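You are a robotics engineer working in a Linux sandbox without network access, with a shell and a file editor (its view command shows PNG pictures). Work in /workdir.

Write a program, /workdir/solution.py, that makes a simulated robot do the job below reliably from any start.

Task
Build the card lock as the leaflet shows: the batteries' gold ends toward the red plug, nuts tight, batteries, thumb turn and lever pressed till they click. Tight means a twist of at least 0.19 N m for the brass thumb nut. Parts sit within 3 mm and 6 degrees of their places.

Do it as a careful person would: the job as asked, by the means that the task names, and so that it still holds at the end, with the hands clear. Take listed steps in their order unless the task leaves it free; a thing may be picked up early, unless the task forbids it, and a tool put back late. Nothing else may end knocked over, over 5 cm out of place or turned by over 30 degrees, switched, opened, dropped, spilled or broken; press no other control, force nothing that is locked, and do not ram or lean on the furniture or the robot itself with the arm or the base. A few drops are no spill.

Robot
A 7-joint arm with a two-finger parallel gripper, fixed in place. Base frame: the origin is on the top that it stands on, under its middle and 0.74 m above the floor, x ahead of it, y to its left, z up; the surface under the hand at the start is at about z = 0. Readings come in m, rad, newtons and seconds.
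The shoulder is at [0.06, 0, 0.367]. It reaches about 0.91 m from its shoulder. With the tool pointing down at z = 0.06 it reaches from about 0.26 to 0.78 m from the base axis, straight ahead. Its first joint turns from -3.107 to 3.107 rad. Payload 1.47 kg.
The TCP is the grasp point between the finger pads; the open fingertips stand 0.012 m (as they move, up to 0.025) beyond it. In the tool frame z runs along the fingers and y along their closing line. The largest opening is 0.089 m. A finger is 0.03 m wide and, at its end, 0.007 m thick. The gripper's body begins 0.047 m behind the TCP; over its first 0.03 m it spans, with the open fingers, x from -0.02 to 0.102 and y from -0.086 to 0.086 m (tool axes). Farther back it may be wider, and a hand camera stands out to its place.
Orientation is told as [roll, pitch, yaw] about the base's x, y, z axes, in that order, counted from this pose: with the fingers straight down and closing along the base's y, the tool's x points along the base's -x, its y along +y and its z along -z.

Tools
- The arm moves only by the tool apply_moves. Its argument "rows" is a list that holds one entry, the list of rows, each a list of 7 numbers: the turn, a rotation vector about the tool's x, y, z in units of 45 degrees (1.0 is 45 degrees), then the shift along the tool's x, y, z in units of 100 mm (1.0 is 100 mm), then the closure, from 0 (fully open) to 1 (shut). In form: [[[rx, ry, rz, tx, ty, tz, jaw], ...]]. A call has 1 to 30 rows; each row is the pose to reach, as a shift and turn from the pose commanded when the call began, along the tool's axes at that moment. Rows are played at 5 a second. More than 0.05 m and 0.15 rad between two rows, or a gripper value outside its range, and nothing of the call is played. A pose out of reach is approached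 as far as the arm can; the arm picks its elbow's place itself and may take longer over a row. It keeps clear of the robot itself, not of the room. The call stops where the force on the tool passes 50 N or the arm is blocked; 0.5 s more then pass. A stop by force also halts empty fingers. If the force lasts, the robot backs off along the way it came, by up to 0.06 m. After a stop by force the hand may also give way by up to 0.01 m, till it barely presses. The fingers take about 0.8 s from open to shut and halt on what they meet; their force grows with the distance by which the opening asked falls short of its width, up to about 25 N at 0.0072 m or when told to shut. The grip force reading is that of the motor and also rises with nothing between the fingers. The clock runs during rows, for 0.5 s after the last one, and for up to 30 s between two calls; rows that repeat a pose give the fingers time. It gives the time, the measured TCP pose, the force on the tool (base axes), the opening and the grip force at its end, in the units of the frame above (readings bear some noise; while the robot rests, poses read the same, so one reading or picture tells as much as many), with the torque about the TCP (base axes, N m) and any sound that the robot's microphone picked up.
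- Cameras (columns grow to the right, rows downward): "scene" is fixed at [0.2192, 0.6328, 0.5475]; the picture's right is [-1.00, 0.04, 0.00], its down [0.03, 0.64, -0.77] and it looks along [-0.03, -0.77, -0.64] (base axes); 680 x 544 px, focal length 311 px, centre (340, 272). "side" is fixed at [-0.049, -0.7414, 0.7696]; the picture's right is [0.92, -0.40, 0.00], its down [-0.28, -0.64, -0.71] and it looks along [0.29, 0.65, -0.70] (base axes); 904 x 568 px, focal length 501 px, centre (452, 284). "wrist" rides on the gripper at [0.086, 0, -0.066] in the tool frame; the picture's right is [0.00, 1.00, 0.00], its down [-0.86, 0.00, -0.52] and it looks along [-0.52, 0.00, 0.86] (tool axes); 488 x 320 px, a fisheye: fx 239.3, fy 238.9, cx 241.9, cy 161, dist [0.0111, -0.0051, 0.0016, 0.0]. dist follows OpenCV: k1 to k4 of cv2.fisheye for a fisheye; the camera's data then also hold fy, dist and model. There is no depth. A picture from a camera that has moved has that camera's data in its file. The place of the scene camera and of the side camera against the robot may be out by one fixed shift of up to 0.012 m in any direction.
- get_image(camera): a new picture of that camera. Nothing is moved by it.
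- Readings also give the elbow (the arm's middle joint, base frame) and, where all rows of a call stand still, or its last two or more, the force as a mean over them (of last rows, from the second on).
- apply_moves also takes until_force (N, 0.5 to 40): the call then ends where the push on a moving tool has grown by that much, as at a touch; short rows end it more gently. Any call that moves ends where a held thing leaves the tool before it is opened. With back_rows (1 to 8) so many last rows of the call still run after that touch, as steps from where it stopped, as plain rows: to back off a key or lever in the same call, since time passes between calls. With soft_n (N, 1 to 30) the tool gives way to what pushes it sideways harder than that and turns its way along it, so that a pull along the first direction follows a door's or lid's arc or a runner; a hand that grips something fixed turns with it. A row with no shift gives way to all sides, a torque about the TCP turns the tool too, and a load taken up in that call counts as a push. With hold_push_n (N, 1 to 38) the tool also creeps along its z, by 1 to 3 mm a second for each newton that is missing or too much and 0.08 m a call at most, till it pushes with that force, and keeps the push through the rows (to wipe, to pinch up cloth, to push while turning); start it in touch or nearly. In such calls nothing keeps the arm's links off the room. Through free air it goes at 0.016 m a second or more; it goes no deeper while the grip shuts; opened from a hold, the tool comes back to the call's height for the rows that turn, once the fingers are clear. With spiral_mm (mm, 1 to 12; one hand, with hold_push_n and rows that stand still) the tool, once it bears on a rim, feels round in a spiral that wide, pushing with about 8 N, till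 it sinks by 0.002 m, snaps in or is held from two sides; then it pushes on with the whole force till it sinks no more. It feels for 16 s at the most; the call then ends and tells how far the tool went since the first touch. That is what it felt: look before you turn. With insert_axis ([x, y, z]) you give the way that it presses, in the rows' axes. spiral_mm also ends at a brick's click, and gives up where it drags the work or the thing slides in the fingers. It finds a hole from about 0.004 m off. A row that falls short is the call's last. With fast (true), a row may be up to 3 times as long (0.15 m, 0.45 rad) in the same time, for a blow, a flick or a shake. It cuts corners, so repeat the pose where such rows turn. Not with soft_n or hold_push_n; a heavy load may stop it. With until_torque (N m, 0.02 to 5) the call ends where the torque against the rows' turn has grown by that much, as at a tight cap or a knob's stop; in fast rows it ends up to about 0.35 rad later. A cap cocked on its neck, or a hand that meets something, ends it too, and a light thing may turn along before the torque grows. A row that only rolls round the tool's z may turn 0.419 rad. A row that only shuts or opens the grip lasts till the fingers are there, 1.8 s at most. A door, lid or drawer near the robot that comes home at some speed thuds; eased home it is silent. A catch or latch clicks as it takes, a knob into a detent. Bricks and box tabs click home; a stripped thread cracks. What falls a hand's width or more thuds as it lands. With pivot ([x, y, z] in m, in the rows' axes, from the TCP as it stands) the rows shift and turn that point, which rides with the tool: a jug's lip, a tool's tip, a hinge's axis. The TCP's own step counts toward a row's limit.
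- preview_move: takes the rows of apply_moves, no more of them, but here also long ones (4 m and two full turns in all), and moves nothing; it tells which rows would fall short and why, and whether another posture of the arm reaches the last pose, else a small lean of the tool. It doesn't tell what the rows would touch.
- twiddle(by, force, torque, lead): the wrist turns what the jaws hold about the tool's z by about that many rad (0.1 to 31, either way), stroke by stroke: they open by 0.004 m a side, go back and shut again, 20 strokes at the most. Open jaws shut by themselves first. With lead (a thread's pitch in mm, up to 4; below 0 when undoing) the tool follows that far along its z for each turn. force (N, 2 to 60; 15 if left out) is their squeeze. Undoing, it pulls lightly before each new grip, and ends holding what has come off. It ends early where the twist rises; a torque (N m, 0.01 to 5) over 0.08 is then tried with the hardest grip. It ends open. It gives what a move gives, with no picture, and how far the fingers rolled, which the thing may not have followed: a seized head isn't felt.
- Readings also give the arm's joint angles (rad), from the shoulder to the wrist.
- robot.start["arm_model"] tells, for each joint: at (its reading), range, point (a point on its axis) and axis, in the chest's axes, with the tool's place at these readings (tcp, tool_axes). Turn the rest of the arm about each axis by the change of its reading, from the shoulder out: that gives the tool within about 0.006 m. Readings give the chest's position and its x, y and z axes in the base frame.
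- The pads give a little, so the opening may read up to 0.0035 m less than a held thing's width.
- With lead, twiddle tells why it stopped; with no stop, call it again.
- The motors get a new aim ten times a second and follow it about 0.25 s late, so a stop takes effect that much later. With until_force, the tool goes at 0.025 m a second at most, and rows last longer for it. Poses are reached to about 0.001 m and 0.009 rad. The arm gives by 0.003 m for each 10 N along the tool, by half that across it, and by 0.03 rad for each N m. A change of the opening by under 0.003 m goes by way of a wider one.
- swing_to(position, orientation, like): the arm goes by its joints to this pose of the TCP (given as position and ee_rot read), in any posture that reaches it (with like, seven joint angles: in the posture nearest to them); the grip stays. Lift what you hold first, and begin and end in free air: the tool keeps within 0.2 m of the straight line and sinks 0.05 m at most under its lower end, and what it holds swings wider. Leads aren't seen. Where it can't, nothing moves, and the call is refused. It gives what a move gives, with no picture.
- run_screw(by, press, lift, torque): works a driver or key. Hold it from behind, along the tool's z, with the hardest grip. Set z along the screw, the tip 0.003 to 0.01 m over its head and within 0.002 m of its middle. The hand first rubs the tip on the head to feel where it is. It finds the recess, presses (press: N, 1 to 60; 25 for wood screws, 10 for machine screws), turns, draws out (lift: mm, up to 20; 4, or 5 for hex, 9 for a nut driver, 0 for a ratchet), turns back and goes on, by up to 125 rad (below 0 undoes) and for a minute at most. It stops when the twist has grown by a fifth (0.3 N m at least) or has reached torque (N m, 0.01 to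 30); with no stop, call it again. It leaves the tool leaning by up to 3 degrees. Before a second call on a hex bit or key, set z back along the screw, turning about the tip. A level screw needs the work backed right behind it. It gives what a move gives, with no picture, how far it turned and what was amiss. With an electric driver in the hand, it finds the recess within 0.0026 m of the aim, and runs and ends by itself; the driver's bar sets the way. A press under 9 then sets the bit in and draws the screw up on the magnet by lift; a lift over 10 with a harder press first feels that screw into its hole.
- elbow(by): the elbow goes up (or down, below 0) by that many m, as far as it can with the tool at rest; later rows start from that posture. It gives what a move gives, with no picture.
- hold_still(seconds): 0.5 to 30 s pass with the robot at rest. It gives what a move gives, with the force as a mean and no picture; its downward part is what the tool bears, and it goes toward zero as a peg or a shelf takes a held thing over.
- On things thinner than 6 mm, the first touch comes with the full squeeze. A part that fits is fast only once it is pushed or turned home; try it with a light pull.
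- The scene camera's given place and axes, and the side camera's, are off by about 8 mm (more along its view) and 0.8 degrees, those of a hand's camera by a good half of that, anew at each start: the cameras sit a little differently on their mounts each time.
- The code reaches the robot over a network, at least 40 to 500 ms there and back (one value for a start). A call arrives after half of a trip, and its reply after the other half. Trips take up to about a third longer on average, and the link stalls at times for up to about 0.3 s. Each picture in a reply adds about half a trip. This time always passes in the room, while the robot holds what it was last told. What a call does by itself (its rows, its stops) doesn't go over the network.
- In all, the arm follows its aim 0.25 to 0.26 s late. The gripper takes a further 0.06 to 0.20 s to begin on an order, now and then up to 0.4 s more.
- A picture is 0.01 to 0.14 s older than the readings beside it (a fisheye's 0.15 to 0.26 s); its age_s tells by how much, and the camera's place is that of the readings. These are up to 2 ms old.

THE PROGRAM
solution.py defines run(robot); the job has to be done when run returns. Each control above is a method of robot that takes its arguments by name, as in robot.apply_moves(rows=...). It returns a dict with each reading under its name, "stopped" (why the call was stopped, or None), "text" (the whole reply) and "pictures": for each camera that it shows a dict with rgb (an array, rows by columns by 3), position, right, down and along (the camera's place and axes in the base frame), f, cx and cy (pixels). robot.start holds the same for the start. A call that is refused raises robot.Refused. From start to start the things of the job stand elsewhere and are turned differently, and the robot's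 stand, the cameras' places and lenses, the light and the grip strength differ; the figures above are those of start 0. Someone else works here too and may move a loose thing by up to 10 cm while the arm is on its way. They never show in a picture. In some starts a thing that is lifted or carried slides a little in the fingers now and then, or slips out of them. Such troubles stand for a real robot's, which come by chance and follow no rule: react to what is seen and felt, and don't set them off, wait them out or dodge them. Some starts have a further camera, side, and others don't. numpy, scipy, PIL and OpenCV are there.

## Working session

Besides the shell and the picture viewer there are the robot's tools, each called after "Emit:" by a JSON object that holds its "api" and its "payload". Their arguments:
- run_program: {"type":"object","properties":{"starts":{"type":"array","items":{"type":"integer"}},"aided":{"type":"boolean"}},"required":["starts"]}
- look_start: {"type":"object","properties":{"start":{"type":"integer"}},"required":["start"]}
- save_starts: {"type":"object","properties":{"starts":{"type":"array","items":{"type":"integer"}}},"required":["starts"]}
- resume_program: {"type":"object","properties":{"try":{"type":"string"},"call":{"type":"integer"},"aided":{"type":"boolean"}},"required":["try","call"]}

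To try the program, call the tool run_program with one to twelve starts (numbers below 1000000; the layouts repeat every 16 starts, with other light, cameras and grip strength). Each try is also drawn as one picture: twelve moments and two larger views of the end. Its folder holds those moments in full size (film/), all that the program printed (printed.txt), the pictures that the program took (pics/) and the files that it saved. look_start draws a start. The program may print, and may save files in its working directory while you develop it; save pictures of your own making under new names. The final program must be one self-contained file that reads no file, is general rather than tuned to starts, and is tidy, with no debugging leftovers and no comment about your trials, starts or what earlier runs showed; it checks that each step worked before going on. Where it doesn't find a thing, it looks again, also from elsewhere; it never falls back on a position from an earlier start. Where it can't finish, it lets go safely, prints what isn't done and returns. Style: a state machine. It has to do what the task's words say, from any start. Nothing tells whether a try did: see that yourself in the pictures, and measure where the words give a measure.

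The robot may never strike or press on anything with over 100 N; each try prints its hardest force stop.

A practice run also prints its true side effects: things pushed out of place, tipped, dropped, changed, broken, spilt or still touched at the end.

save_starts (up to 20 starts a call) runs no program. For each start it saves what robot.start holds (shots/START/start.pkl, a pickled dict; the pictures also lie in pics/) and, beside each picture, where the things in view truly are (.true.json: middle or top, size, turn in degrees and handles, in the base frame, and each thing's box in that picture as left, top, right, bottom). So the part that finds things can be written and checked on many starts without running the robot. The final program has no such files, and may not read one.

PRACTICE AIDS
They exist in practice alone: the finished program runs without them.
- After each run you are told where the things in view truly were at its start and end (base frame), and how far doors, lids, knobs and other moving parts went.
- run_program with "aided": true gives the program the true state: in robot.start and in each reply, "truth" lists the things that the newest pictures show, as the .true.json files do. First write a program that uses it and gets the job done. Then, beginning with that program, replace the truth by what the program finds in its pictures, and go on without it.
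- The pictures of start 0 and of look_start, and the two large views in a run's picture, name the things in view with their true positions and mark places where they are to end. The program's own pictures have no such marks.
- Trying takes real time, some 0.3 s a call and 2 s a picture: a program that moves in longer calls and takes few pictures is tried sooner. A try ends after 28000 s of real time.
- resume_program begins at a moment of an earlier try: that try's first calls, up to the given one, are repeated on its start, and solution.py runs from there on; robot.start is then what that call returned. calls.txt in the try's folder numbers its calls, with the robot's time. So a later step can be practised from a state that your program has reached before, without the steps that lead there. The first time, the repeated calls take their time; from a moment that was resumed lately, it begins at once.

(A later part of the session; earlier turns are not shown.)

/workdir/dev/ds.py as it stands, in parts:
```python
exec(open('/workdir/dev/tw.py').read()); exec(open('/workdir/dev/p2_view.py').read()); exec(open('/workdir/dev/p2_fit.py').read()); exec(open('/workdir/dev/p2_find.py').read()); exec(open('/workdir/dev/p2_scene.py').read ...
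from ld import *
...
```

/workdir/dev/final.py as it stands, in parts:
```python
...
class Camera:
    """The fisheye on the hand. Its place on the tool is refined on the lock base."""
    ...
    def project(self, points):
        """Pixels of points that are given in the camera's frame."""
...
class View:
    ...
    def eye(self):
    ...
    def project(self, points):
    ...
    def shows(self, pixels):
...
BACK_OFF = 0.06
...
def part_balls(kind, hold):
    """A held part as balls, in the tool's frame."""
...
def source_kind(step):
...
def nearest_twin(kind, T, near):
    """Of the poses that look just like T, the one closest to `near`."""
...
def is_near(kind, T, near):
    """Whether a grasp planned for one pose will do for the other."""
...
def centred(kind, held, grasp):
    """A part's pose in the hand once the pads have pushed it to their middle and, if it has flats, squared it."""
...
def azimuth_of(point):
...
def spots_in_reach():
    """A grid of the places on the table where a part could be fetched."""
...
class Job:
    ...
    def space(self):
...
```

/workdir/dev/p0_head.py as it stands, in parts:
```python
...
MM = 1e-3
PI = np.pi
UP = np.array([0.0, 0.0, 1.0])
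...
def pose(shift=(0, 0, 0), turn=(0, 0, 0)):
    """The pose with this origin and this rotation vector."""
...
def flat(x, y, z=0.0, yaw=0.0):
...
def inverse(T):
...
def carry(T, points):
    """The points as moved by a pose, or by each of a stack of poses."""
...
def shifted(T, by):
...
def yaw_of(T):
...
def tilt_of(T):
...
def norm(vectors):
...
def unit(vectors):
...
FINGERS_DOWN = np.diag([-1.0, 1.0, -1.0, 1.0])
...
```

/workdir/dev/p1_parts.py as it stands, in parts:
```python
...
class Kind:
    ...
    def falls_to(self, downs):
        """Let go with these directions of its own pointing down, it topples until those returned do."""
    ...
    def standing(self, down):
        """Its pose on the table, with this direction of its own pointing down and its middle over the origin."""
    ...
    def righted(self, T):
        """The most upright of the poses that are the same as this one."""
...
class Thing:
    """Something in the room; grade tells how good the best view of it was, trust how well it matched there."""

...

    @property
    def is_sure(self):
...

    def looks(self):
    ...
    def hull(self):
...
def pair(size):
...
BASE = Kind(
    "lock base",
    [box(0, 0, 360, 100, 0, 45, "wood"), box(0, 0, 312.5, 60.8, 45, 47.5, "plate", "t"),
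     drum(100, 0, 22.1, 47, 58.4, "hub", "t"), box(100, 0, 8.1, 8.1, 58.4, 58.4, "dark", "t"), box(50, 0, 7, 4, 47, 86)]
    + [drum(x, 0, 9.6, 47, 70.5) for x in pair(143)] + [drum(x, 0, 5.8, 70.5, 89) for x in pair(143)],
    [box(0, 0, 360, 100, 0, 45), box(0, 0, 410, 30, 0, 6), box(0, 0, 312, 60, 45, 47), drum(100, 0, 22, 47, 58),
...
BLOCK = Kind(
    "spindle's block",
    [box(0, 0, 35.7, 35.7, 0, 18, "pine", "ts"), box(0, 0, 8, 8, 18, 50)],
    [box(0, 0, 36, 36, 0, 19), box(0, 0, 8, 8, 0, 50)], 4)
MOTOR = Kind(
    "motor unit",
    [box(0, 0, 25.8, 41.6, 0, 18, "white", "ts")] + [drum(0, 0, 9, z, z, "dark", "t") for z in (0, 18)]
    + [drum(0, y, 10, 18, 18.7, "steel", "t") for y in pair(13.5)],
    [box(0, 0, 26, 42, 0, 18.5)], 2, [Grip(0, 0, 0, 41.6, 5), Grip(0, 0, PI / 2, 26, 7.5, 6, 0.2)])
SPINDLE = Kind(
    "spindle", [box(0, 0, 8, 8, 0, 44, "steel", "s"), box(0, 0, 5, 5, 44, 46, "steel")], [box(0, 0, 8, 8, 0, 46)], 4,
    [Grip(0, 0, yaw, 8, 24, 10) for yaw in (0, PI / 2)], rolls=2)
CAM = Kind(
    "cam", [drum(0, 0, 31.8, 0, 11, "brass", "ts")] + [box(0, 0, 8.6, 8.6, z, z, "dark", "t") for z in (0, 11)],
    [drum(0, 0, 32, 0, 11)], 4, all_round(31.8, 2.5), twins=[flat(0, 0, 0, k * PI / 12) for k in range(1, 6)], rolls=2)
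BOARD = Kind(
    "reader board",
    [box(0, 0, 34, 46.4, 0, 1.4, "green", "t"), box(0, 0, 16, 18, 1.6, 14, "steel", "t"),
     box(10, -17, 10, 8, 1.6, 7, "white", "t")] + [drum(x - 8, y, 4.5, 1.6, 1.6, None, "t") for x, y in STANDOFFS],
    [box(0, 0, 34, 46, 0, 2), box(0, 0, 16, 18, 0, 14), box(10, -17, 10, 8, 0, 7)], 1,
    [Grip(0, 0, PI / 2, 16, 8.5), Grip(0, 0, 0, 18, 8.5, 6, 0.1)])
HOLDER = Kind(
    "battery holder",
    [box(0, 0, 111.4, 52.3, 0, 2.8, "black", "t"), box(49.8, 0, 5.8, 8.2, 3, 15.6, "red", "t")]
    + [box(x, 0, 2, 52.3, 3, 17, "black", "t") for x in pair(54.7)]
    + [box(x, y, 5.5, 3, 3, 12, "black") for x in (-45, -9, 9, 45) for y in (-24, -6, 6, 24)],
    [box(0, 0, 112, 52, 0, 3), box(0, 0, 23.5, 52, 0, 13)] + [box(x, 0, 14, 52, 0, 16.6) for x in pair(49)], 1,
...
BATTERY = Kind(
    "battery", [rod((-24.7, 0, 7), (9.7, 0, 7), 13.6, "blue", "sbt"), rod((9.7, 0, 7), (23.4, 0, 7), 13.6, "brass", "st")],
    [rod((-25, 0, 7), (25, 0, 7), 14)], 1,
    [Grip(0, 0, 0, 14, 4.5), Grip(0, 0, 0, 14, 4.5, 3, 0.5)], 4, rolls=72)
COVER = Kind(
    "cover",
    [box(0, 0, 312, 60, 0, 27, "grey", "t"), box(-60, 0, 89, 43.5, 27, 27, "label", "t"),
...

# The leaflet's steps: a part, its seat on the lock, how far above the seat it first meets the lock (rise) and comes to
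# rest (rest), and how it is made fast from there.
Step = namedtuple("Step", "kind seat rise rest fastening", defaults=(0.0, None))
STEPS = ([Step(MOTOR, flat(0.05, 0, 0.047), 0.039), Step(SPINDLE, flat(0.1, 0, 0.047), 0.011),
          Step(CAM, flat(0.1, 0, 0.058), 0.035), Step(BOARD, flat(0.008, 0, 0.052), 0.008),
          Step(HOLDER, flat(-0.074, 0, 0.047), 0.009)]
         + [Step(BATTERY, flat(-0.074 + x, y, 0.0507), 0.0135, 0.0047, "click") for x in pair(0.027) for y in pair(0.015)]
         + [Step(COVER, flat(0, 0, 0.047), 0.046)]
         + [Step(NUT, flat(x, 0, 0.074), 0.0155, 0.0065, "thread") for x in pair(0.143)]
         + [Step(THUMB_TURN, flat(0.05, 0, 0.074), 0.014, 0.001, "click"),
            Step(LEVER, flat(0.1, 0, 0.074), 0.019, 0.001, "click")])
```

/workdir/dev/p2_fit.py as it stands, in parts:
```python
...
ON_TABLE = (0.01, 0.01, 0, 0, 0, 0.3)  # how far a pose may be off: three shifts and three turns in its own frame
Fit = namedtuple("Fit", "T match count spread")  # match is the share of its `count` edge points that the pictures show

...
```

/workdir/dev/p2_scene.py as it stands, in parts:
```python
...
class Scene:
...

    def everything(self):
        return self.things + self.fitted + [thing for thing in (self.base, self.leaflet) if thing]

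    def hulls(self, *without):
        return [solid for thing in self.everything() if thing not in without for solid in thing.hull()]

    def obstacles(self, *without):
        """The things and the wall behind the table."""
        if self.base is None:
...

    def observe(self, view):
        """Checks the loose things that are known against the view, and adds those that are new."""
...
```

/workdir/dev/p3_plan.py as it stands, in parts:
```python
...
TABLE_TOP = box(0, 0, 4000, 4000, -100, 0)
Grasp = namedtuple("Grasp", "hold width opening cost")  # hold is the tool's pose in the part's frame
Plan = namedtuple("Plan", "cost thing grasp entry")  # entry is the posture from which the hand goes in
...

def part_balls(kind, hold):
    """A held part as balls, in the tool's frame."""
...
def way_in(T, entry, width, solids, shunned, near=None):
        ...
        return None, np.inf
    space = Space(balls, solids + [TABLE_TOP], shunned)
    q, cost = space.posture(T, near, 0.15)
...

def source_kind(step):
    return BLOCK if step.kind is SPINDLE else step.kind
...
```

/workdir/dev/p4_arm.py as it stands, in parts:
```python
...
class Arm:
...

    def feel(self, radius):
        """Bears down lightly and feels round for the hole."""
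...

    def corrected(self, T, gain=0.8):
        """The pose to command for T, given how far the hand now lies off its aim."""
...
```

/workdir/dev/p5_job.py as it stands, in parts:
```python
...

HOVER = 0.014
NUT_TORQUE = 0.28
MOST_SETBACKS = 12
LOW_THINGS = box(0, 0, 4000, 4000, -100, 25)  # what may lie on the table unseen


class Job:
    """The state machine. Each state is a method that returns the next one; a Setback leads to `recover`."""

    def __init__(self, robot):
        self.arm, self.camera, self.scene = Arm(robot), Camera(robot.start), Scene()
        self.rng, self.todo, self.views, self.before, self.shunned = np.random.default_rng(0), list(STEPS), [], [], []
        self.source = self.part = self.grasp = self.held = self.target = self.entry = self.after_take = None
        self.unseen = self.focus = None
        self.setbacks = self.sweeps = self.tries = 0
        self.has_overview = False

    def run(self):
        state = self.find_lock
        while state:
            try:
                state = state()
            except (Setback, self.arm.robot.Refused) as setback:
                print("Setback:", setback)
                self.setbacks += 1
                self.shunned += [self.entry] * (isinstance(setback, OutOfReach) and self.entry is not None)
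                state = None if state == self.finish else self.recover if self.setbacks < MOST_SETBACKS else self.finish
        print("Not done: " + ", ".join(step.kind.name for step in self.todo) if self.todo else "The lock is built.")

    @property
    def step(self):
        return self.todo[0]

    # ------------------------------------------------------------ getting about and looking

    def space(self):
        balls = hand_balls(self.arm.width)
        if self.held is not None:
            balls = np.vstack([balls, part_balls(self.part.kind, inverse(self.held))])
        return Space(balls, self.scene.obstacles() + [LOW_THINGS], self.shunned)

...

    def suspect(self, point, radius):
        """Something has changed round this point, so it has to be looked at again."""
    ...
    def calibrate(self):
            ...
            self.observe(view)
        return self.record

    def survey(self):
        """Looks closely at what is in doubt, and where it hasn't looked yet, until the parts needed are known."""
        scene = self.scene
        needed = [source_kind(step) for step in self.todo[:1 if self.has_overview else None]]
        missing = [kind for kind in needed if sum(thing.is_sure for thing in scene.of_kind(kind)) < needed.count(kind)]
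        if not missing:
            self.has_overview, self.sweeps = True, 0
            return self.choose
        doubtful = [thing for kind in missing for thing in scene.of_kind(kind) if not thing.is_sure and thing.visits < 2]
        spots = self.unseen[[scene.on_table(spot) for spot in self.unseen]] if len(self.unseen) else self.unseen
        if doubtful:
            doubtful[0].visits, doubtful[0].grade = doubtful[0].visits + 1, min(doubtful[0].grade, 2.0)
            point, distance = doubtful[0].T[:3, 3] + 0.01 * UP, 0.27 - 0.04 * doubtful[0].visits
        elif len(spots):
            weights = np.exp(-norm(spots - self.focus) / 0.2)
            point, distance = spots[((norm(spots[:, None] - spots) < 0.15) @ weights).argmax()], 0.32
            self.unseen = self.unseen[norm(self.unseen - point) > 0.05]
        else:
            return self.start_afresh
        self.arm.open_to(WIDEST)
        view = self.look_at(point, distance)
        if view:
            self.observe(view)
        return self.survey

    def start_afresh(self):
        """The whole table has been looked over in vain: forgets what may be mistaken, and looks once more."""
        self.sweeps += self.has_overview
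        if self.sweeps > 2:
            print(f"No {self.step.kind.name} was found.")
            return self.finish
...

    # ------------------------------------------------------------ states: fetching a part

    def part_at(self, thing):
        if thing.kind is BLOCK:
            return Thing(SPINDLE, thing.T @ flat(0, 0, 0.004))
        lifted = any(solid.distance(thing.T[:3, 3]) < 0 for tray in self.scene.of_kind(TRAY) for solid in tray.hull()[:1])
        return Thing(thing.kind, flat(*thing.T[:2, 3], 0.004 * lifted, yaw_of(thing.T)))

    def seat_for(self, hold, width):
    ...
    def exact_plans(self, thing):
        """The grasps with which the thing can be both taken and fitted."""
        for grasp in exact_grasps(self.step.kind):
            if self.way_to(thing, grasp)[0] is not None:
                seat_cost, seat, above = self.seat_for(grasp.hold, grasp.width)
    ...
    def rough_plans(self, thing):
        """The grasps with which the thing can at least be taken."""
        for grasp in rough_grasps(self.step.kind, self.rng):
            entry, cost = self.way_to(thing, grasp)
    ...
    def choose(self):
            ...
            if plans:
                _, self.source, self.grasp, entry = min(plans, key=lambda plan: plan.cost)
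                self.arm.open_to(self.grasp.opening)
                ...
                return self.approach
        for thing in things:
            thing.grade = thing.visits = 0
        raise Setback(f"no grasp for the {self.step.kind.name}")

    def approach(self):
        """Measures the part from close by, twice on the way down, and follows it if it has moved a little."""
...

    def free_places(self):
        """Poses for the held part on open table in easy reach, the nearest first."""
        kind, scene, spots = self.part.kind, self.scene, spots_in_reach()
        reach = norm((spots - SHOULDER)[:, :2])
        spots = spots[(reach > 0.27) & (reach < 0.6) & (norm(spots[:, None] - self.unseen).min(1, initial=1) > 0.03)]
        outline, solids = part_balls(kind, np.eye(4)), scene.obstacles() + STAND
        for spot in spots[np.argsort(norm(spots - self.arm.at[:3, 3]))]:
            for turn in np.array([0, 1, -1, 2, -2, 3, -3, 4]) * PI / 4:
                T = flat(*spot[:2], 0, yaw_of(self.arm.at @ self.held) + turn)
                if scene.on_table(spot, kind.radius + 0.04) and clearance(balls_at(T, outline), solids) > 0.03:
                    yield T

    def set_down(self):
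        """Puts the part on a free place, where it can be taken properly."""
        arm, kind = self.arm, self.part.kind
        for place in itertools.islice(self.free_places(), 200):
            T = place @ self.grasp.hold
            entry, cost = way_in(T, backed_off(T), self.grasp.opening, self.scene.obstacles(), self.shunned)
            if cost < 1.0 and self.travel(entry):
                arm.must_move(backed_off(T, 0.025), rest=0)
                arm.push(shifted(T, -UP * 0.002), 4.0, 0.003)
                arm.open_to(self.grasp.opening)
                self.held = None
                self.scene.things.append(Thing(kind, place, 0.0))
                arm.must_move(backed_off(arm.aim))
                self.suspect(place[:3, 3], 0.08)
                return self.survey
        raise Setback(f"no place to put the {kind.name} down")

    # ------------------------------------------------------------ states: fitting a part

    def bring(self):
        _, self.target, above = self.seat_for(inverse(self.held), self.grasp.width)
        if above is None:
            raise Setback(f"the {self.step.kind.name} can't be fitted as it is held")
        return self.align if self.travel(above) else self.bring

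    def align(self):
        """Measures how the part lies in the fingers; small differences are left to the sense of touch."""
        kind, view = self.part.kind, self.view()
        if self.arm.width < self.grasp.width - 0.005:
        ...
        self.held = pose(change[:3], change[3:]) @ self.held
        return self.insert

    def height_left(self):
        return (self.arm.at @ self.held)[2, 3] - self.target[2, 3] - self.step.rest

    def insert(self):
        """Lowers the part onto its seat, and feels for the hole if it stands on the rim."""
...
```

```bash
cd /workdir; python3 - <<'E'
def sub(f,a,b,n=1):
    s=open(f).read(); assert s.count(a)>=1,(f,a); open(f,'w').write(s.replace(a,b) if n==0 else s.replace(a,b,n))
f='dev/p3_plan.py'
s=open(f).read(); a=s.index('Grasp = namedtuple'); b=s.index('def part_balls')
s=s[:a]+'''# hold is the tool's pose in the part's frame; landing is the part's pose over the origin if it is put down on the table.
Grasp = namedtuple("Grasp", "hold width opening cost landing")
Plan = namedtuple("Plan", "cost thing grasp entry")  # entry is the posture from which the hand goes in


def exact_grasps(kind):
    """The upright grasps, with which a part can be fitted."""
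    return sorted((Grasp(flat(grip.x * MM, grip.y * MM, grip.tips * MM + fingertip(grip.width * MM), grip.yaw + flip) @ FINGERS_DOWN,
                         grip.width * MM, (grip.width + 2 * grip.gap) * MM, grip.cost, np.eye(4))
                   for grip in kind.grips for flip in (0, PI)), key=lambda grasp: grasp.cost)


def pinch(kind, T, pick, rng):
    """A random grasp with one pad on the picked point of the part's shell; None if it wouldn't hold or has no room."""
    down, spot = -T[2, :3], kind.shell.points[pick]
    skew, lean = rng.uniform(-0.7, 0.7) * (rng.random() < 0.25), rng.uniform(-1.15, 1.15) * rng.choice((0.4, 1))
    y = carry(pose(turn=skew * down), kind.shell.normals[pick]) * rng.choice((-1, 1))
    x = unit(np.cross(y, down))
    frame = pose(spot)
    frame[:3, :3] = np.c_[x, y, np.cross(x, y)] @ about(1, lean)
    frame = frame @ flat(rng.uniform(-0.014, 0.014), 0, rng.uniform(0.002, 0.016))
    lowest = carry(T @ frame, [(-0.016, 0, 0), (0.016, 0, 0)])[:, 2].min()
    frame = frame @ flat(0, 0, min(0, (lowest - 1.6 * MM) / -(T @ frame)[2, 2]))

    points = carry(inverse(frame), kind.shell.points)
    inset = np.minimum(0.016 - abs(points[:, 0]), -points[:, 2])
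    between = np.flatnonzero((inset > -0.5 * MM) & (points[:, 2] > -0.04))
    if not len(between):
        return None
    between = between[points[between, 1].argsort()]
    between = min(np.split(between, np.flatnonzero(np.diff(points[between, 1]) > 0.012) + 1), key=lambda run: abs(points[run, 1]).min())
    low, high = points[between[[0, -1]], 1]
    contacts = [between[abs(points[between, 1] - side) < 0.3 * MM] for side in (low, high)]
    first, last = (np.array([end(points[contact][:, ::2], 0) for contact in contacts]) for end in (np.min, np.max))
    width, bite = high - low, min(inset[contact].max() for contact in contacts)
    slant = norm((first.max(0) - last.min(0)).clip(0)) / (width + 1e-9)
    gap = rng.choice((0.003, 0.006))
    if bite < 2 * MM or slant > 0.5 or not 0.005 < width < WIDEST - 2 * gap:
        return None

    frame = frame @ flat(0, (low + high) / 2)
    hold, reach = frame @ flat(0, 0, -fingertip(width)), width / 2 + gap + 0.007
    if (carry(T @ frame, CUBE * (0.016, reach, 0))[:, 2].min() < 1.5 * MM
            or clearance(balls_at(hold, hand_balls(width + 2 * gap)), kind.hull) < 0.002):
        return None
    lever = norm(carry(inverse(frame), kind.middle)[::2] - (first.max(0) + last.min(0)) / 2)
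    cost, landing = best_landing(kind, hold, width + 2 * gap, width)
    cost += 0.004 / bite + 30 * lever + 3 * slant + 1.5 * abs(skew) + 0.4 * tilt_of(T @ hold @ FINGERS_DOWN) + 0.001 / gap
    return Grasp(hold, width, width + 2 * gap, cost, landing) if np.isfinite(cost) else None


def best_landing(kind, hold, opening, width):
    """How to put down a part held like this so that it ends as upright as can be: the cost and the part's pose.
    The hand leans only so far, so the part may have to topple or to fall the last of the way."""
    wanted = kind.rests @ hold[:3, :3]
    leans = np.c_[np.arctan2(wanted[:, 0], wanted[:, 2]), np.arcsin(wanted[:, 1].clip(-1, 1))]
    leans = (leans[:, None] * np.linspace(1, 0.6, 6)[:, None]).reshape(-1, 2)
    own = np.c_[np.sin(leans[:, 0]) * np.cos(leans[:, 1]), np.sin(leans[:, 1]), np.cos(leans).prod(1)]
    is_usable = own[:, 2] > 0.42
    if not is_usable.any():
        return np.inf, None
    own, wanted = own[is_usable], np.repeat(kind.rests, 6, 0)[is_usable]
    downs = own @ hold[:3, :3].T
    ends = kind.falls_to(downs + 0.08 * unit((downs - wanted).round(3)))
    balls = np.vstack([finger_balls(width), finger_balls(opening), BODY_BALLS + (0, 0, 0, 0.007)])
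    hover = ((own @ balls[:, :3].T + balls[:, 3]).max(1) + 2 * MM
             - (own @ carry(inverse(hold), kind.shell.points[::3]).T).max(1)).clip(0)
    upset = np.arccos((-ends @ np.array(kind.rolls)[:, :3, 2].T).max(1).clip(-1, 1))
    costs = 2.5 * upset + 3 * norm(ends - downs) + 150 * hover + 0.5 * (1 - own[:, 2]) + np.where(hover > 0.009, np.inf, 0)
    return costs.min(), shifted(kind.standing(downs[costs.argmin()]), UP * hover[costs.argmin()])


def pinches(part, rng):
    """Grasps that are good enough to bring a part to a better place and to right it, the best first."""
    shell = part.kind.shell
    odds = shell.areas * (abs(shell.normals @ part.T[2, :3]) < 0.55)
    found = [pinch(part.kind, part.T, pick, rng) for pick in rng.choice(len(odds), 12000, p=odds / odds.sum())]
    return sorted(filter(None, found), key=lambda grasp: grasp.cost)


'''+s[b:]
a=s.index('    space = Space(balls, solids + [TABLE_TOP], shunned)'); b=s.index('def source_kind')
s=s[:a]+'''    space, tried = Space(balls, solids + [TABLE_TOP], shunned), []
    while len(tried) < 4:
        q, cost = space.posture(T, near, 0.15, unlike=tried)
        if q is None:
            break
        first, _ = space.posture(entry, q, margin=0.008)
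        if first is not None and abs(first - q)[[1, 3, 4, 5]].max() < 0.8:
            return first, cost + 200 * max(0, 0.004 - fingers) + 30 * max(0, 0.02 - body) + 100 * max(0, 0.015 - own)
        tried.append(q)
    return None, np.inf


'''+s[b:]
open(f,'w').write(s)
E
cat > dev/t73.py <<'E'
exec(open('/workdir/dev/sn.py').read())
rng=np.random.default_rng(0)
for k in (MOTOR,SPINDLE,CAM,BOARD,HOLDER,BATTERY,COVER,NUT,THUMB_TURN,LEVER):
    seen=set()
    for d in k.rests:
        T=k.righted(flat(.45,0.05,0,0.7)@k.standing(d)); key=(round(np.degrees(tilt_of(T))/5),round(carry(T,k.middle)[2]/.002))
        if key in seen: continue
        seen.add(key); t0=time.time(); G=pinches(Thing(k,T),rng); t1=time.time()-t0
        ok=next((g for g in G if way_in(T@g.hold,backed_off(T@g.hold),g.opening,[],[])[0] is not None),None)
        s=f'{k.name[:8]:8} tilt {np.degrees(tilt_of(T)):4.0f} h{carry(T,k.middle)[2]*1e3:4.0f} n{len(G):5} {t1:4.1f}s'
        if ok:
            g=ok; end=k.standing(k.falls_to(-g.landing[2,:3])); a=lambda M:np.degrees([np.arctan2(-M[2,0],-M[2,2]),np.arcsin(-M[2,1])]).round()
            s+=f' cost {g.cost:.1f} w{g.width*1e3:.0f} grasp{a(T@g.hold)} place{a(g.landing@g.hold)} tilt {np.degrees(tilt_of(k.righted(g.landing))):.0f}->{np.degrees(tilt_of(k.righted(end))):.0f} hover {carry(g.landing,k.shell.points)[:,2].min()*1e3:.1f}'
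        print(s)
E
cd dev; OMP_NUM_THREADS=1 python3 t73.py
```

```text
motor un tilt   90 h  13 n 9474  8.4s cost 1.2 w42 grasp[28. -0.] place[-62.  -0.] tilt 0->0 hover -0.0
motor un tilt   90 h  21 n10469  9.5s cost 1.2 w26 grasp[-65.  -0.] place[25. -0.] tilt 0->0 hover 0.2
motor un tilt    0 h   9 n 9280  9.0s cost 0.5 w42 grasp[ 0. -0.] place[ 0. -0.] tilt 0->0 hover 0.2
motor un tilt  180 h   9 n 9395  8.9s cost 5.1 w26 grasp[25. -0.] place[-65.  -0.] tilt 90->90 hover -0.0
spindle  tilt   90 h   4 n 7352  7.4s cost 1.6 w8 grasp[26.  0.] place[-64.   0.] tilt 0->0 hover -0.0
spindle  tilt    0 h  23 n11242 10.6s cost 0.4 w8 grasp[ 1. -0.] place[ 1. -0.] tilt 0->0 hover -0.0
cam      tilt   90 h  16 n 7693 11.2s cost 1.8 w32 grasp[13.  3.] place[-64.  -0.] tilt 12->0 hover -0.0
cam      tilt    0 h   5 n 8192  9.7s cost 0.7 w32 grasp[ 2. -0.] place[ 1. -0.] tilt 0->0 hover 0.0
reader b tilt  127 h  13 n 8656  8.6s cost 2.8 w46 grasp[-64.   0.] place[38.  0.] tilt 25->0 hover -0.0
reader b tilt    0 h   3 n 1054  4.1s cost 0.7 w16 grasp[ 0. -0.] place[ 0. -0.] tilt 0->0 hover -0.0
reader b tilt  180 h  11 n 9074  9.1s cost 6.4 w46 grasp[ 4. -0.] place[-50.  -0.] tilt 127->127 hover -0.0
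reader b tilt  135 h  13 n 8581  8.5s cost 3.1 w46 grasp[40.  0.] place[-65.   0.] tilt 31->0 hover 0.1
battery  tilt   90 h  56 n 6194  7.8s cost 1.4 w52 grasp[-65.   0.] place[19.  0.] tilt 6->0 hover 0.4
battery  tilt   90 h  26 n 6575  7.9s cost 1.4 w14 grasp[41. -0.] place[-49.  -0.] tilt 0->0 hover -0.0
battery  tilt    0 h   6 n 4023  6.2s cost 0.6 w52 grasp[-1. -0.] place[-0. -0.] tilt 0->0 hover 0.0
battery  tilt  180 h  11 n 2774  5.3s cost 5.1 w52 grasp[25.  0.] place[-65.   0.] tilt 90->90 hover -0.0
battery  tilt   90 h  25 n11337 10.7s cost 1.6 w14 grasp[-55.  -0.] place[32.  6.] tilt 3->0 hover 0.4
battery  tilt    0 h   7 n 2653  5.8s cost 0.6 w50 grasp[ 1. -0.] place[ 1. -0.] tilt 0->0 hover -0.0
cover    tilt   90 h 156 n 2885  6.0s cost 1.3 w60 grasp[61. -0.] place[-29.  -0.] tilt 0->0 hover -0.0
cover    tilt   90 h  30 n 4726  6.3s cost 2.5 w27 grasp[-19.   0.] place[-0. 61.] tilt 29->0 hover -0.0
cover    tilt    0 h  13 n 7238  7.4s cost 0.6 w60 grasp[-1. -0.] place[-1. -0.] tilt 0->0 hover -0.0
cover    tilt  180 h  13 n 7218  7.2s cost 5.1 w60 grasp[-26.   0.] place[64.  0.] tilt 90->90 hover -0.0
nut      tilt   90 h  12 n 6909 12.0s cost 2.1 w24 grasp[ 9. -3.] place[-62.  -0.] tilt 20->0 hover -0.0
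nut      tilt    0 h   8 n 9422 11.8s cost 0.5 w24 grasp[-1.  0.] place[-1.  0.] tilt 0->0 hover -0.0
nut      tilt  180 h   6 n 7656 10.1s cost 5.8 w24 grasp[-61.  -0.] place[22. -2.] tilt 97->90 hover 0.2
thumb tu tilt   90 h  11 n 7476  9.9s cost 1.3 w32 grasp[28. -0.] place[-62.  -0.] tilt 0->0 hover -0.0
thumb tu tilt   98 h  11 n 1016  4.9s cost 3.1 w33 grasp[12. -3.] place[-59.  -0.] tilt 28->0 hover -0.0
thumb tu tilt  116 h  10 n 1455  5.7s cost 2.5 w32 grasp[-62.   0.] place[42.  0.] tilt 13->0 hover -0.0
thumb tu tilt   72 h  15 n 3557  7.2s cost 1.0 w22 grasp[10. -0.] place[-62.  -0.] tilt 0->0 hover -0.0
thumb tu tilt    0 h  14 n 7871  9.6s cost 0.5 w22 grasp[-0. -0.] place[-0. -0.] tilt 0->0 hover 0.3
thumb tu tilt  180 h  14 n 8240 10.1s cost 4.8 w22 grasp[39. -0.] place[-64.  -0.] tilt 78->72 hover -0.0
lever    tilt   90 h  10 n 3634  5.8s cost 3.0 w16 grasp[-55.  -0.] place[  0. -61.] tilt 29->0 hover -0.0
lever    tilt  179 h  16 n 4083  5.8s cost 5.6 w16 grasp[33. -0.] place[-56.  -0.] tilt 90->90 hover -0.0
lever    tilt    0 h  24 n 3275  5.7s cost 0.7 w16 grasp[ 8. -0.] place[ 8. -0.] tilt 0->0 hover -0.0
lever    tilt   90 h  68 n 5018  7.2s cost 1.1 w16 grasp[30.  0.] place[-60.  27.] tilt 0->0 hover -0.0
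```

```bash
cd /workdir; python3 - <<'E'
def sub(f,a,b,n=1):
    s=open(f).read(); assert s.count(a)>=1,(f,a); open(f,'w').write(s.replace(a,b) if n==0 else s.replace(a,b,n))
def between(f,a,b,new):
    s=open(f).read(); i=s.index(a); j=s.index(b,i) if b else len(s); open(f,'w').write(s[:i]+new+s[j:])
f='dev/p1_parts.py'
between(f,"# The leaflet's steps",None,'''# The leaflet's steps: a part, its seat on the lock, how far above the seat it first meets the lock (rise) and comes to
# rest (rest), and how it is made fast from there. A part with play on its seat has to be centred to within `leeway`;
# the thumb turn's catch only holds if the cover's hole is centred on the tail pin.
Step = namedtuple("Step", "kind seat rise rest fastening leeway", defaults=(0.0, None, None))
TAIL_PIN = np.array([0.05, 0, 0.047])
STEPS = ([Step(MOTOR, flat(0.05, 0, 0.047), 0.039, leeway=0.0016), Step(SPINDLE, flat(0.1, 0, 0.047), 0.011),
          Step(CAM, flat(0.1, 0, 0.058), 0.035), Step(BOARD, flat(0.008, 0, 0.052), 0.008),
          Step(HOLDER, flat(-0.074, 0, 0.047), 0.009)]
         + [Step(BATTERY, flat(-0.074 + x, y, 0.0507), 0.0135, 0.0047, "press") for x in pair(0.027) for y in pair(0.015)]
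         + [Step(COVER, flat(0, 0, 0.047), 0.046, leeway=0.00045)]
         + [Step(NUT, flat(x, 0, 0.074), 0.0155, 0.0065, "thread") for x in pair(0.143)]
         + [Step(THUMB_TURN, flat(0.05, 0, 0.074), 0.014, 0.001, "push"),
            Step(LEVER, flat(0.1, 0, 0.074), 0.019, 0.001, "push")])
''')
f='dev/p4_arm.py'
between(f,"    def feel(","    def corrected","")
f='dev/p2_scene.py'
sub(f,'''    def everything(self):
        return self.things + self.fitted + [thing for thing in (self.base, self.leaflet) if thing]
''','''    def everything(self):
        """All things but those that are both in doubt and one too many."""
        def is_surplus(thing):
            return (self.of_kind(thing.kind).index(thing) + sum(part.kind is thing.kind for part in self.fitted)
                    >= thing.kind.count and thing.trust < SURE)

        return [thing for thing in self.things if not is_surplus(thing)] + self.fitted + [*filter(None, (self.base, self.leaflet))]
''')
f='dev/p5_job.py'
between(f,"HOVER = ","    @property",'''HOVER = 0.014
NUT_TORQUE = 0.28
MOST_SETBACKS, MOST_STATES = 10, 250  # for one step
LOW_THINGS = box(0, 0, 4000, 4000, -100, 25)  # what may lie on the table unseen
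TAPS = [(radius * np.cos(angle), radius * np.sin(angle), 0) for radius, count in ((0, 1), (0.0012, 6), (0.0024, 11))
        for angle in np.arange(count) * 2 * PI / count]


class Job:
    """The state machine. Each state is a method that returns the next one; a Setback leads to `recover`."""

    def __init__(self, robot):
        self.arm, self.camera, self.scene = Arm(robot), Camera(robot.start), Scene()
        self.rng, self.todo, self.flaws = np.random.default_rng(0), list(STEPS), []
        self.shunned, self.entry = [], None  # postures that didn't work, and the one last gone to
        self.unseen = self.focus = None  # the spots of the table that are still to be looked at, and where to begin
        self.before, self.datum = [], None  # postures with their views of the lock after the last step; the lock in them
        self.has_overview = False
        self.begin_step()

    def begin_step(self):
        self.source = self.part = self.grasp = self.after_take = None  # what is fetched, and how
        self.held = self.target = self.above = None  # the part's pose in the hand, its seat and the posture over that
        self.trim = np.zeros(3)  # how far the hand's idea of the seat is out
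        self.is_astray, self.stray, self.clues, self.evidence = False, None, [], []  # the search for a part that is lost
        self.states = self.setbacks = self.sweeps = self.tries = self.regrips = 0

    def run(self):
        state = self.find_lock
        while state:
            self.states += 1
            if state != self.finish and (self.states > MOST_STATES or self.setbacks > MOST_SETBACKS):
                state = self.finish
            try:
                state = state()
            except (Setback, self.arm.robot.Refused) as setback:
                print("Setback:", setback)
                self.setbacks += 1
                self.shunned += [self.entry] * (isinstance(setback, OutOfReach) and self.entry is not None)
                state = None if state == self.finish else self.recover
        undone = self.flaws + [f"{step.kind.name} not fitted" for step in self.todo]
        print("Not done: " + ", ".join(undone) if undone else "The lock is built.")

''')
between(f,"    def observe(self, view)","    def suspect",'''    def look_further(self):
        """A view of the part of the table that is next to be looked at, or None when nothing is left."""
        self.arm.open_to(WIDEST)
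        while True:
            spots = self.unseen = self.unseen[np.array([self.scene.on_table(spot, -0.03) for spot in self.unseen], bool)]
            if not len(spots):
                return None
            point = spots[((norm(spots[:, None] - spots) < 0.15) @ np.exp(-norm(spots - self.focus) / 0.2)).argmax()]
            self.unseen = spots[norm(spots - point) > 0.05]
            view = self.look_at(point, 0.32)
            if view:
                return view

    def look_at_lock(self):
        """Views of the lock from the same places as before: rows of the posture, the new view and the earlier one."""
        self.arm.open_to(WIDEST)
        rows = sorted(self.before, key=lambda row: norm(row[0] - self.arm.q))
        return [(q, self.view(), earlier) for q, earlier in rows if self.travel(q)]

    def tick_off(self, view):
        spots = self.unseen
        self.unseen = spots[~(view.shows(view.project(spots)) & ~hidden(spots, view.eye, self.scene.covers(), 0.003)
                              & (norm(spots - view.eye) < min(0.48, 1.45 * view.eye[2])))]

    def observe(self, view):
        self.scene.observe(view)
        self.tick_off(view)

''')
sub(f,'''        return self.record

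    def survey''','''        return self.record

    def record(self):
        """Takes the first views of the lock against which each step is checked."""
        scene = self.scene
        yaws = yaw_of(scene.facing) + np.array([-2, -1.57, -1.14, 1.14, 1.57, 2])
        for x, leans in ((-0.09, [0.4, 0.2]), (0.0, [-0.1, 0.8, 0.1]), (0.09, [0.4, 0.2]))[len(self.before):]:
            view = self.look_at(carry(scene.facing, (x, 0, 0.05)), 0.24, yaws, leans)
            self.before += [(self.arm.q, view)] * (view is not None)
        if len(self.before) < 2:
            raise Setback("the lock can't be viewed")
        self.datum = refine(BASE.looks, scene.base.T, [view for _, view in self.before], ON_SEAT, (3, 2, 1.5, 1.5)).T
        return self.survey

    def survey''')
between(f,"        spots = self.unseen[[scene.on_table","    # ------------------------------------------------------------ states: fetching",'''        if doubtful:
            doubtful[0].visits, doubtful[0].grade = doubtful[0].visits + 1, min(doubtful[0].grade, 2.0)
            self.arm.open_to(WIDEST)
            view = self.look_at(doubtful[0].T[:3, 3] + 0.01 * UP, 0.27 - 0.04 * doubtful[0].visits)
        else:
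            view = self.look_further()
        if view:
            self.observe(view)
        return self.survey if view or doubtful else self.start_afresh

    def start_afresh(self):
        """The table has been looked over in vain: forgets what may be mistaken, and looks once more."""
        if self.has_overview:
            self.sweeps += 1
            self.scene.things = [thing for thing in self.scene.things if thing.is_sure and (thing.kind.radius > 0.05 or self.sweeps != 2)]
            self.suspect(self.focus, 2.0)
        self.has_overview = True
        return self.survey if self.sweeps < 3 else self.begin_hunt

''')
between(f,"    def part_at","        lifted =",'''    def part_at(self, thing):
        if thing is self.stray:
            return thing
        if thing.kind is BLOCK:
            return Thing(SPINDLE, thing.T @ flat(0, 0, 0.004))
''')
sub(f,"        for grasp in exact_grasps(self.step.kind):\n","        for grasp in exact_grasps(self.step.kind) * bool(tilt_of(thing.T) < 0.01):\n")
between(f,'''        for grasp in rough_grasps''','''                _, self.source, self.grasp, entry''','''        part, others = self.part_at(thing), self.scene.obstacles(thing)
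        for grasp in pinches(part, self.rng):
            if clearance(balls_at(part.T @ grasp.hold, finger_balls(grasp.width)), others) > 0.0005:
                entry, cost = self.way_to(thing, grasp)
                if entry is not None:
                    yield Plan(grasp.cost + cost, thing, grasp, entry)

    def choose(self):
        """Picks the part and the grasp for the next step, and goes there."""
        scene = self.scene
        things = [self.stray] if self.stray else [thing for thing in scene.of_kind(source_kind(self.step)) if thing.is_sure]
        for plans_for, self.after_take in ((self.exact_plans, self.bring), (self.rough_plans, self.set_down)):
            plans = [plan for thing in things for plan in itertools.islice(plans_for(thing), 60) if plan.entry is not None]
            if plans:
''')
sub(f,'''        for thing in things:
            thing.grade = thing.visits = 0
        raise''','''        for thing in scene.things:
            if any(norm((thing.T - other.T)[:2, 3]) < 0.15 for other in things):
                thing.grade = thing.visits = 0
        raise''')
between(f,"    def approach","    def free_places",'''    def measure_source(self):
        """Looks at the part to be taken once more; tells whether it still lies about where the grasp was planned."""
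        kind, planned, grade = self.source.kind, self.part_at(self.source).T, self.source.grade
        self.source.grade = 0
        self.observe(self.view())
        self.source.grade = self.source.grade or grade
        for thing in self.scene.of_kind(kind):
            if is_near(kind, thing.T, planned):
                self.source, thing.T = thing, nearest_twin(kind, thing.T, planned)
                return True
        self.suspect(planned[:3, 3], 0.13)
        return False

    def approach(self):
        """Measures the part from close by, twice on the way down, and follows it if it has moved a little."""
        arm = self.arm
        for distance in (0.025, 0.004):
            if self.source is not self.stray and not self.measure_source():
                arm.must_move(backed_off(self.part_at(self.source).T @ self.grasp.hold), rest=0)
                return self.survey
            self.part = self.part_at(self.source)
            T = self.part.T @ self.grasp.hold
            if distance > 0.01:
                arm.must_move(backed_off(T, distance + 0.02), rest=0)
                arm.must_move(backed_off(T, distance), step=0.01, until_force=6.0)
        self.reach(T)
        return self.take

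    def reach(self, T):
        """The last of the way to a grasp."""
        self.arm.must_move(self.arm.corrected(backed_off(T, 0.004)), step=0.004, until_force=6.0)
        self.arm.move(self.arm.corrected(T), step=0.002, until_force=4.0)

    def grip(self, slack=0.003):
        arm, part = self.arm, self.part
        held = inverse(arm.at) @ part.T
        arm.open_to(0)
        if arm.width < 0.003 or not -0.0015 - slack < arm.width - self.grasp.width < slack:
            raise Setback(f"the fingers closed to {arm.width / MM:.0f} mm on the {part.kind.name}")
        self.held = centred(part.kind, held, self.grasp)

    def take(self):
        arm = self.arm
        self.grip(0.003 if self.after_take == self.bring else 0.004 + 0.25 * self.grasp.width)
        self.scene.things = [thing for thing in self.scene.things if thing is not self.source or thing.kind is BLOCK]
        self.focus, self.is_astray, self.stray, self.tries = self.part.T[:3, 3], True, None, 0
        arm.must_move(shifted(backed_off(arm.aim, 0.016), UP * 0.004), step=0.005, rest=0)
        arm.must_move(backed_off(arm.aim, BACK_OFF - 0.02))
        return self.after_take

''')
between(f,"    def free_places","    def align",'''    def free_places(self):
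        """Poses for the held part on open table in easy reach, the near ones first."""
        kind, scene, spots = self.part.kind, self.scene, spots_in_reach()
        reach = norm((spots - SHOULDER)[:, :2])
        spots = spots[(reach > 0.27) & (reach < 0.6)]
        unknown = norm(spots[:, None] - self.unseen).min(1, initial=1) < 0.03
        outline, solids = part_balls(kind, np.eye(4)), scene.obstacles() + STAND
        for spot in spots[np.argsort(norm(spots - self.arm.at[:3, 3]) + 0.1 * self.rng.random(len(spots)) + unknown)]:
            for yaw in self.rng.permutation(8) * PI / 4:
                T = flat(*spot[:2], 0, yaw) @ self.grasp.landing
                if scene.on_table(spot, kind.radius + 0.07) and clearance(balls_at(T, outline), solids) > 0.045:
                    yield T

    def set_down(self):
        """Puts the part on a free place, as upright as it can, where it can be taken properly."""
        arm, solids, ways = self.arm, self.scene.obstacles(), []
        for place in itertools.islice(self.free_places(), 400):
            T = place @ self.grasp.hold
            entry, cost = way_in(T, shifted(T, UP * 0.045), self.grasp.opening, solids, self.shunned, arm.q)
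            ways += [(cost, entry, T)] * (entry is not None)
            if len(ways) > 20:
                break
        _, entry, T = min(ways, key=lambda way: way[0], default=(0, None, None))
        if entry is None or not self.travel(entry):
            raise Setback(f"no way to put the {self.part.kind.name} down")
        if arm.move(shifted(T, UP * 0.005), 0.005, until_force=4.0):
            arm.push(arm.corrected(shifted(T, -UP * 0.001)), 3.0)
        self.focus = carry(arm.at @ self.held, self.part.kind.middle)
        self.let_go(self.grasp.opening)
        self.suspect(self.focus, 0.2)
        self.clues, self.evidence, self.sweeps = [self.focus], [], 0
        return self.hunt

    def let_go(self, width):
        self.arm.open_to(max(self.arm.width, width))
        self.held = None
        self.arm.rise(0.01, step=0.005, rest=0)
        self.arm.rise(0.04)

    # ------------------------------------------------------------ states: fitting a part

    def bring(self):
        _, self.target, self.above = self.seat_for(inverse(self.held), self.grasp.width)
        if self.above is None:
            raise Setback(f"the {self.step.kind.name} can't be fitted as it is held")
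        return self.align if self.travel(self.above) else self.bring

''')
sub(f,'''        return self.insert

''','''        return self.lower

''')
between(f,"    def insert(self)",None,'''    def lower(self):
        arm, T = self.arm, self.target @ inverse(self.held)
        for above in (0.006, 0.002):
            if not arm.move(arm.corrected(shifted(T, UP * (self.step.rise + above))), 0.003, until_force=5.0):
                break
        return self.insert

    def insert(self):
        """Pushes the part lightly onto its seat; if it stands on a rim, taps round for the hole."""
        arm, step = self.arm, self.step
        arm.has_clicked = False
        for count, tap in enumerate(TAPS):
            T = shifted(self.target @ inverse(self.held), np.array(tap) * (1 + 0.4 * self.tries) + self.trim)
            if count:
                height = UP * (self.height_left() + step.rest + 0.002)
                arm.rise(0.002, rest=0)
                arm.move(arm.corrected(shifted(T, height)), 0.002, until_force=4.0)
            arm.push(arm.corrected(shifted(T, UP * (step.rest - 0.003))), 4.5)
            if self.height_left() < 0.0035:
                return self.tighten if step.fastening == "thread" else self.centre if step.leeway else self.release
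        self.tries += 1
        arm.must_move(shifted(self.target @ inverse(self.held), UP * (step.rise + HOVER)), step=0.005)
        if self.tries > 1:
            raise Setback(f"the {step.kind.name} doesn't go on")
        return self.align

    def centre(self):
        """Holds a part that has play just clear of its seat, and brings it to the middle by the arm's readings."""
        arm, pin = self.arm, TAIL_PIN - self.step.seat[:3, 3]
        wanted = shifted(self.target, self.trim + UP * (self.height_left() + 0.001))
        T, pin = wanted @ inverse(self.held), carry(inverse(self.target) @ self.scene.base.T @ self.step.seat, pin)
        for count in range(14):
            arm.must_move(T)
            miss = carry(wanted, pin) - carry(arm.at @ self.held, pin)
            if norm(miss[:2]) < 0.0002 + 0.00002 * count or norm(arm.force[:2]) > 5:
                break
            T = shifted(T, 0.6 * miss * (1, 1, 0))
        return self.release

    def tighten(self):
        """Screws the nut down in bouts; each begins with the fingertips well clear of the cover."""
        arm = self.arm
        for _ in range(5):
            if arm.screw(NUT_TORQUE):
                self.held = inverse(arm.at) @ self.target
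                return self.release
            arm.rise(self.target[2, 3] + 0.0075 + fingertip(self.grasp.width) - arm.aim[2, 3], step=0.002)
        self.let_go(self.grasp.opening)
        raise Setback("the nut doesn't get tight")

    def release(self):
        arm = self.arm
        if self.step.fastening == "push":
            arm.push(shifted(arm.aim, -UP * 0.012), 18.0, 0.001)
        self.part.T = arm.at @ self.held if self.step.leeway else self.target
        self.let_go(self.grasp.width + 0.008)
        return self.press if self.step.fastening == "press" else self.verify

    def press(self):
        """Presses the part home with the shut fingertips."""
        arm, kind = self.arm, self.step.kind
        T = self.target @ flat(0, 0, kind.height + fingertip(0), yaw_of(self.grasp.hold @ FINGERS_DOWN)) @ FINGERS_DOWN
        arm.open_to(0)
        for _ in range(2):
            if not arm.has_clicked:
                arm.must_move(shifted(T, UP * 0.025))
                arm.push(arm.corrected(shifted(T, -UP * 0.012)), 3.0)
                arm.push(shifted(arm.aim, -UP * 0.018), 30.0, 0.001)
        arm.must_move(shifted(T, UP * 0.045))
        return self.verify

    def verify(self):
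        """Looks at the lock: the part has to be on its seat, centred if it has play, and to have clicked if it should."""
        step, scene, rows = self.step, self.scene, self.look_at_lock()
        if not rows:
            raise Setback("the lock can't be viewed")
        seat, is_cover = self.datum @ step.seat, step.kind is COVER
        fit = refine(step.kind.looks[:2] if is_cover else step.kind.looks, seat, [view for _, view, _ in rows],
                     np.add(ON_SEAT, (0, 0, 0.001 * (not is_cover), 0, 0, 0)), (4, 3, 2, 1.5, 1.5),
                     placed(BASE.looks[4:], self.datum) * (step.seat[2, 3] < 0.07))
        evidence = [Evidence(step.kind, view, scene, earlier) for _, view, earlier in rows]
        votes, most = Locator(step.kind, seat[:3, 3], evidence, scene.hulls(), self.rng).votes(fit.T[None])
        pin = TAIL_PIN - step.seat[:3, 3] if is_cover else np.zeros(3)
        miss = carry(fit.T, pin) - carry(seat, pin)
        self.dbg = f"{fit.match:.2f} {votes[0] / most[0]:.2f} {seat[:3, :3].T @ miss / MM} {self.arm.has_clicked}"
        if fit.match + 0.15 * np.clip(votes[0] / most[0], -1, 1) < 0.55 or abs(miss).max() > 0.0035:
            raise Setback(f"the {step.kind.name} isn't on its seat")
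        flaw = ("off centre" if step.leeway and norm(miss[:2]) > step.leeway + 0.00004 * self.regrips else
                "not clicked" if step.fastening in ("press", "push") and not self.arm.has_clicked else None)
        if flaw and self.regrips < (7 if step.leeway else 3):
            if step.leeway:
                pin = carry(inverse(self.target) @ scene.base.T @ step.seat, pin)
                self.trim = ((carry(self.part.T, pin) - carry(self.target, pin) - miss) * (1, 1, 0)).clip(-0.003, 0.003)
            return self.regrip
        self.flaws += [f"{step.kind.name} {flaw}"] * bool(flaw)
        self.before = [(q, view) for q, view, _ in rows] if len(rows) > 1 else self.before
        scene.fitted.append(Thing(step.kind, self.target))
        self.todo.pop(0)
        self.begin_step()
        return self.survey if self.todo else self.finish

    def regrip(self):
        """Takes hold of the part again where it lies on its seat."""
        self.regrips += 1
        self.arm.open_to(self.grasp.width + 0.008)
        if not self.travel(self.above):
            raise Setback(f"no way to the {self.step.kind.name}")
        if self.step.fastening == "press":
            return self.press
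        T = self.part.T @ self.grasp.hold
        self.arm.must_move(self.arm.corrected(backed_off(T, 0.025)), step=0.008, until_force=6.0)
        self.reach(T)
        self.grip()
        return self.insert

    # ------------------------------------------------------------ states: finding a part that is lost

    def note_clues(self, evidence):
        """Keeps the patches in a view that could be the part."""
        size = self.step.kind.shell.areas.sum() / 4
        for area, middle, _ in sorted(evidence.clues(), key=lambda clue: abs(np.log(clue[0] / size))):
            if (0.1 < area / size < 5 and self.scene.on_table(middle, 0.005)
                    and all(norm((middle - clue)[:2]) > 0.025 for clue in self.clues)):
                self.clues.append(middle)

    def begin_hunt(self):
        """Looks for what has changed on and round the lock."""
        self.is_astray, self.stray, self.clues, self.sweeps = True, None, [], 0
        self.evidence = [Evidence(self.step.kind, view, self.scene, earlier) for _, view, earlier in self.look_at_lock()]
        for evidence in self.evidence:
            self.note_clues(evidence)
        if self.above is not None and not self.clues:
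            self.clues.append(carry(self.target, self.step.kind.middle))
        return self.hunt

    def hunt(self):
        """Follows up the clues, and looks for more: first where the part was lost, then on the whole table."""
        if self.clues:
            return self.inspect
        view = self.look_further()
        if view:
            self.tick_off(view)
            self.note_clues(Evidence(self.step.kind, view, self.scene))
            return self.hunt
        self.sweeps += 1
        if self.sweeps > 1:
            self.scene.things = [thing for thing in self.scene.things if thing.trust >= SURE and thing.kind is not self.step.kind]
        self.suspect(self.focus, 2.0)
        return self.hunt if self.sweeps < 3 else self.finish

    def inspect(self):
        """Looks at a clue closely from three sides, and makes out whether it is the part and how that lies."""
        scene, kind, point = self.scene, self.step.kind, self.clues.pop(0)
        self.arm.open_to(WIDEST)
        views = [self.look_at(point, 0.175 + 0.5 * kind.radius, yaw + np.array([0, 0.5, -0.5]), [0.1, 0.3, -0.15, 0.55])
                 for yaw in azimuth_of(point) + PI + np.array([-2.1, 0, 2.1])]
        evidence = [Evidence(kind, view, scene) for view in filter(None, views)]
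        evidence += self.evidence * bool(scene.base.hull()[0].distance(point) < 0.05)
        if len(evidence) < 2:
            return self.hunt
        seats = [shifted(self.target, UP * height) for height in {0, self.step.rest}] if self.above is not None else []
        guess = Locator(kind, point, evidence, scene.hulls(), self.rng).best(seats)
        self.dbg = f"{carry(guess.T, kind.middle) / MM} tilt {np.degrees(tilt_of(guess.T)):.0f} s{guess.score:.2f} m{guess.fit.match:.2f} d{guess.doubt:.2f} n{len(evidence)}"
        if guess.score < 0.25 or guess.fit.match < 0.42:
            return self.hunt
        T = flat(*guess.T[:3, 3], yaw_of(guess.T)) if tilt_of(guess.T) < 0.07 else guess.T
        if seats and tilt_of(T) < 0.01 and is_near(kind, T, self.target) and T[2, 3] < self.target[2, 3] + self.step.rise + 0.003:
            self.part.T = flat(*T[:3, 3], yaw_of(self.target))
            return self.regrip
        if tilt_of(T) < 0.01 and T[2, 3] < 0.002 and kind is not SPINDLE:
            self.is_astray, found = False, Thing(kind, flat(*T[:2, 3], 0, yaw_of(T)), 3.0, SURE + 0.2)
            found.area = kind.shell.areas.sum() / 4
            scene.things = [thing for thing in scene.things if not overlap(thing, found)] + [found]
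        else:
            self.stray = Thing(kind, T)
        return self.choose

    # ------------------------------------------------------------ states: setbacks and the end

    def is_holding(self):
        return self.held is not None and self.arm.jaw == 1 and self.arm.width > max(0.003, 0.6 * self.grasp.width)

    def recover(self):
        """Gets clear. A part that is still held is put down; one that was lost is looked for."""
        arm = self.arm
        if self.datum is None:
            return self.find_lock if self.unseen is None else self.record
        if self.is_holding():
            return self.set_down
        place = arm.at[:3, 3] if self.held is None else (arm.at[:3, 3] + self.focus) / 2
        self.suspect(place, 0.15 + norm(place - arm.at[:3, 3]))
        self.held = None
        if self.source in self.scene.things:
            self.source.grade = self.source.visits = 0
        arm.open_to(max(arm.width + 0.006, self.grasp.opening if self.grasp else 0))
        if arm.at[2, 3] < 0.16:
            arm.move(backed_off(arm.aim, 0.05), step=0.008, until_force=10.0)
        return self.begin_hunt if self.is_astray else self.survey

    def finish(self):
        """Lets go of what is held, on the table, and lifts the hand clear."""
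        if self.is_holding():
            self.set_down()
        self.arm.open_to(self.arm.width + 0.006)
        self.arm.move(backed_off(self.arm.aim, 0.04), until_force=10.0)


def run(robot):
    Job(robot).run()
''')
sub('dev/p2_fit.py',"Fit = namedtuple","ON_SEAT = (0.002, 0.002, 0, 0, 0, 0.025)\nFit = namedtuple")
E
grep -n "exact_plans" -A9 dev/p5_job.py | head -14
```

```text
236:    def exact_plans(self, thing):
237-        """The grasps with which the thing can be both taken and fitted."""
238-        for grasp in exact_grasps(self.step.kind) * bool(tilt_of(thing.T) < 0.01):
239-            if self.way_to(thing, grasp)[0] is not None:
240-                seat_cost, seat, above = self.seat_for(grasp.hold, grasp.width)
241-                if seat is not None:
242-                    entry, cost = self.way_to(thing, grasp, above)
243-                    yield Plan(grasp.cost + cost + seat_cost - thing.trust, thing, grasp, entry)
244-
245-    def rough_plans(self, thing):
--
258:        for plans_for, self.after_take in ((self.exact_plans, self.bring), (self.rough_plans, self.set_down)):
259-            plans = [plan for thing in things for plan in itertools.islice(plans_for(thing), 60) if plan.entry is not None]
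260-            if plans:
```

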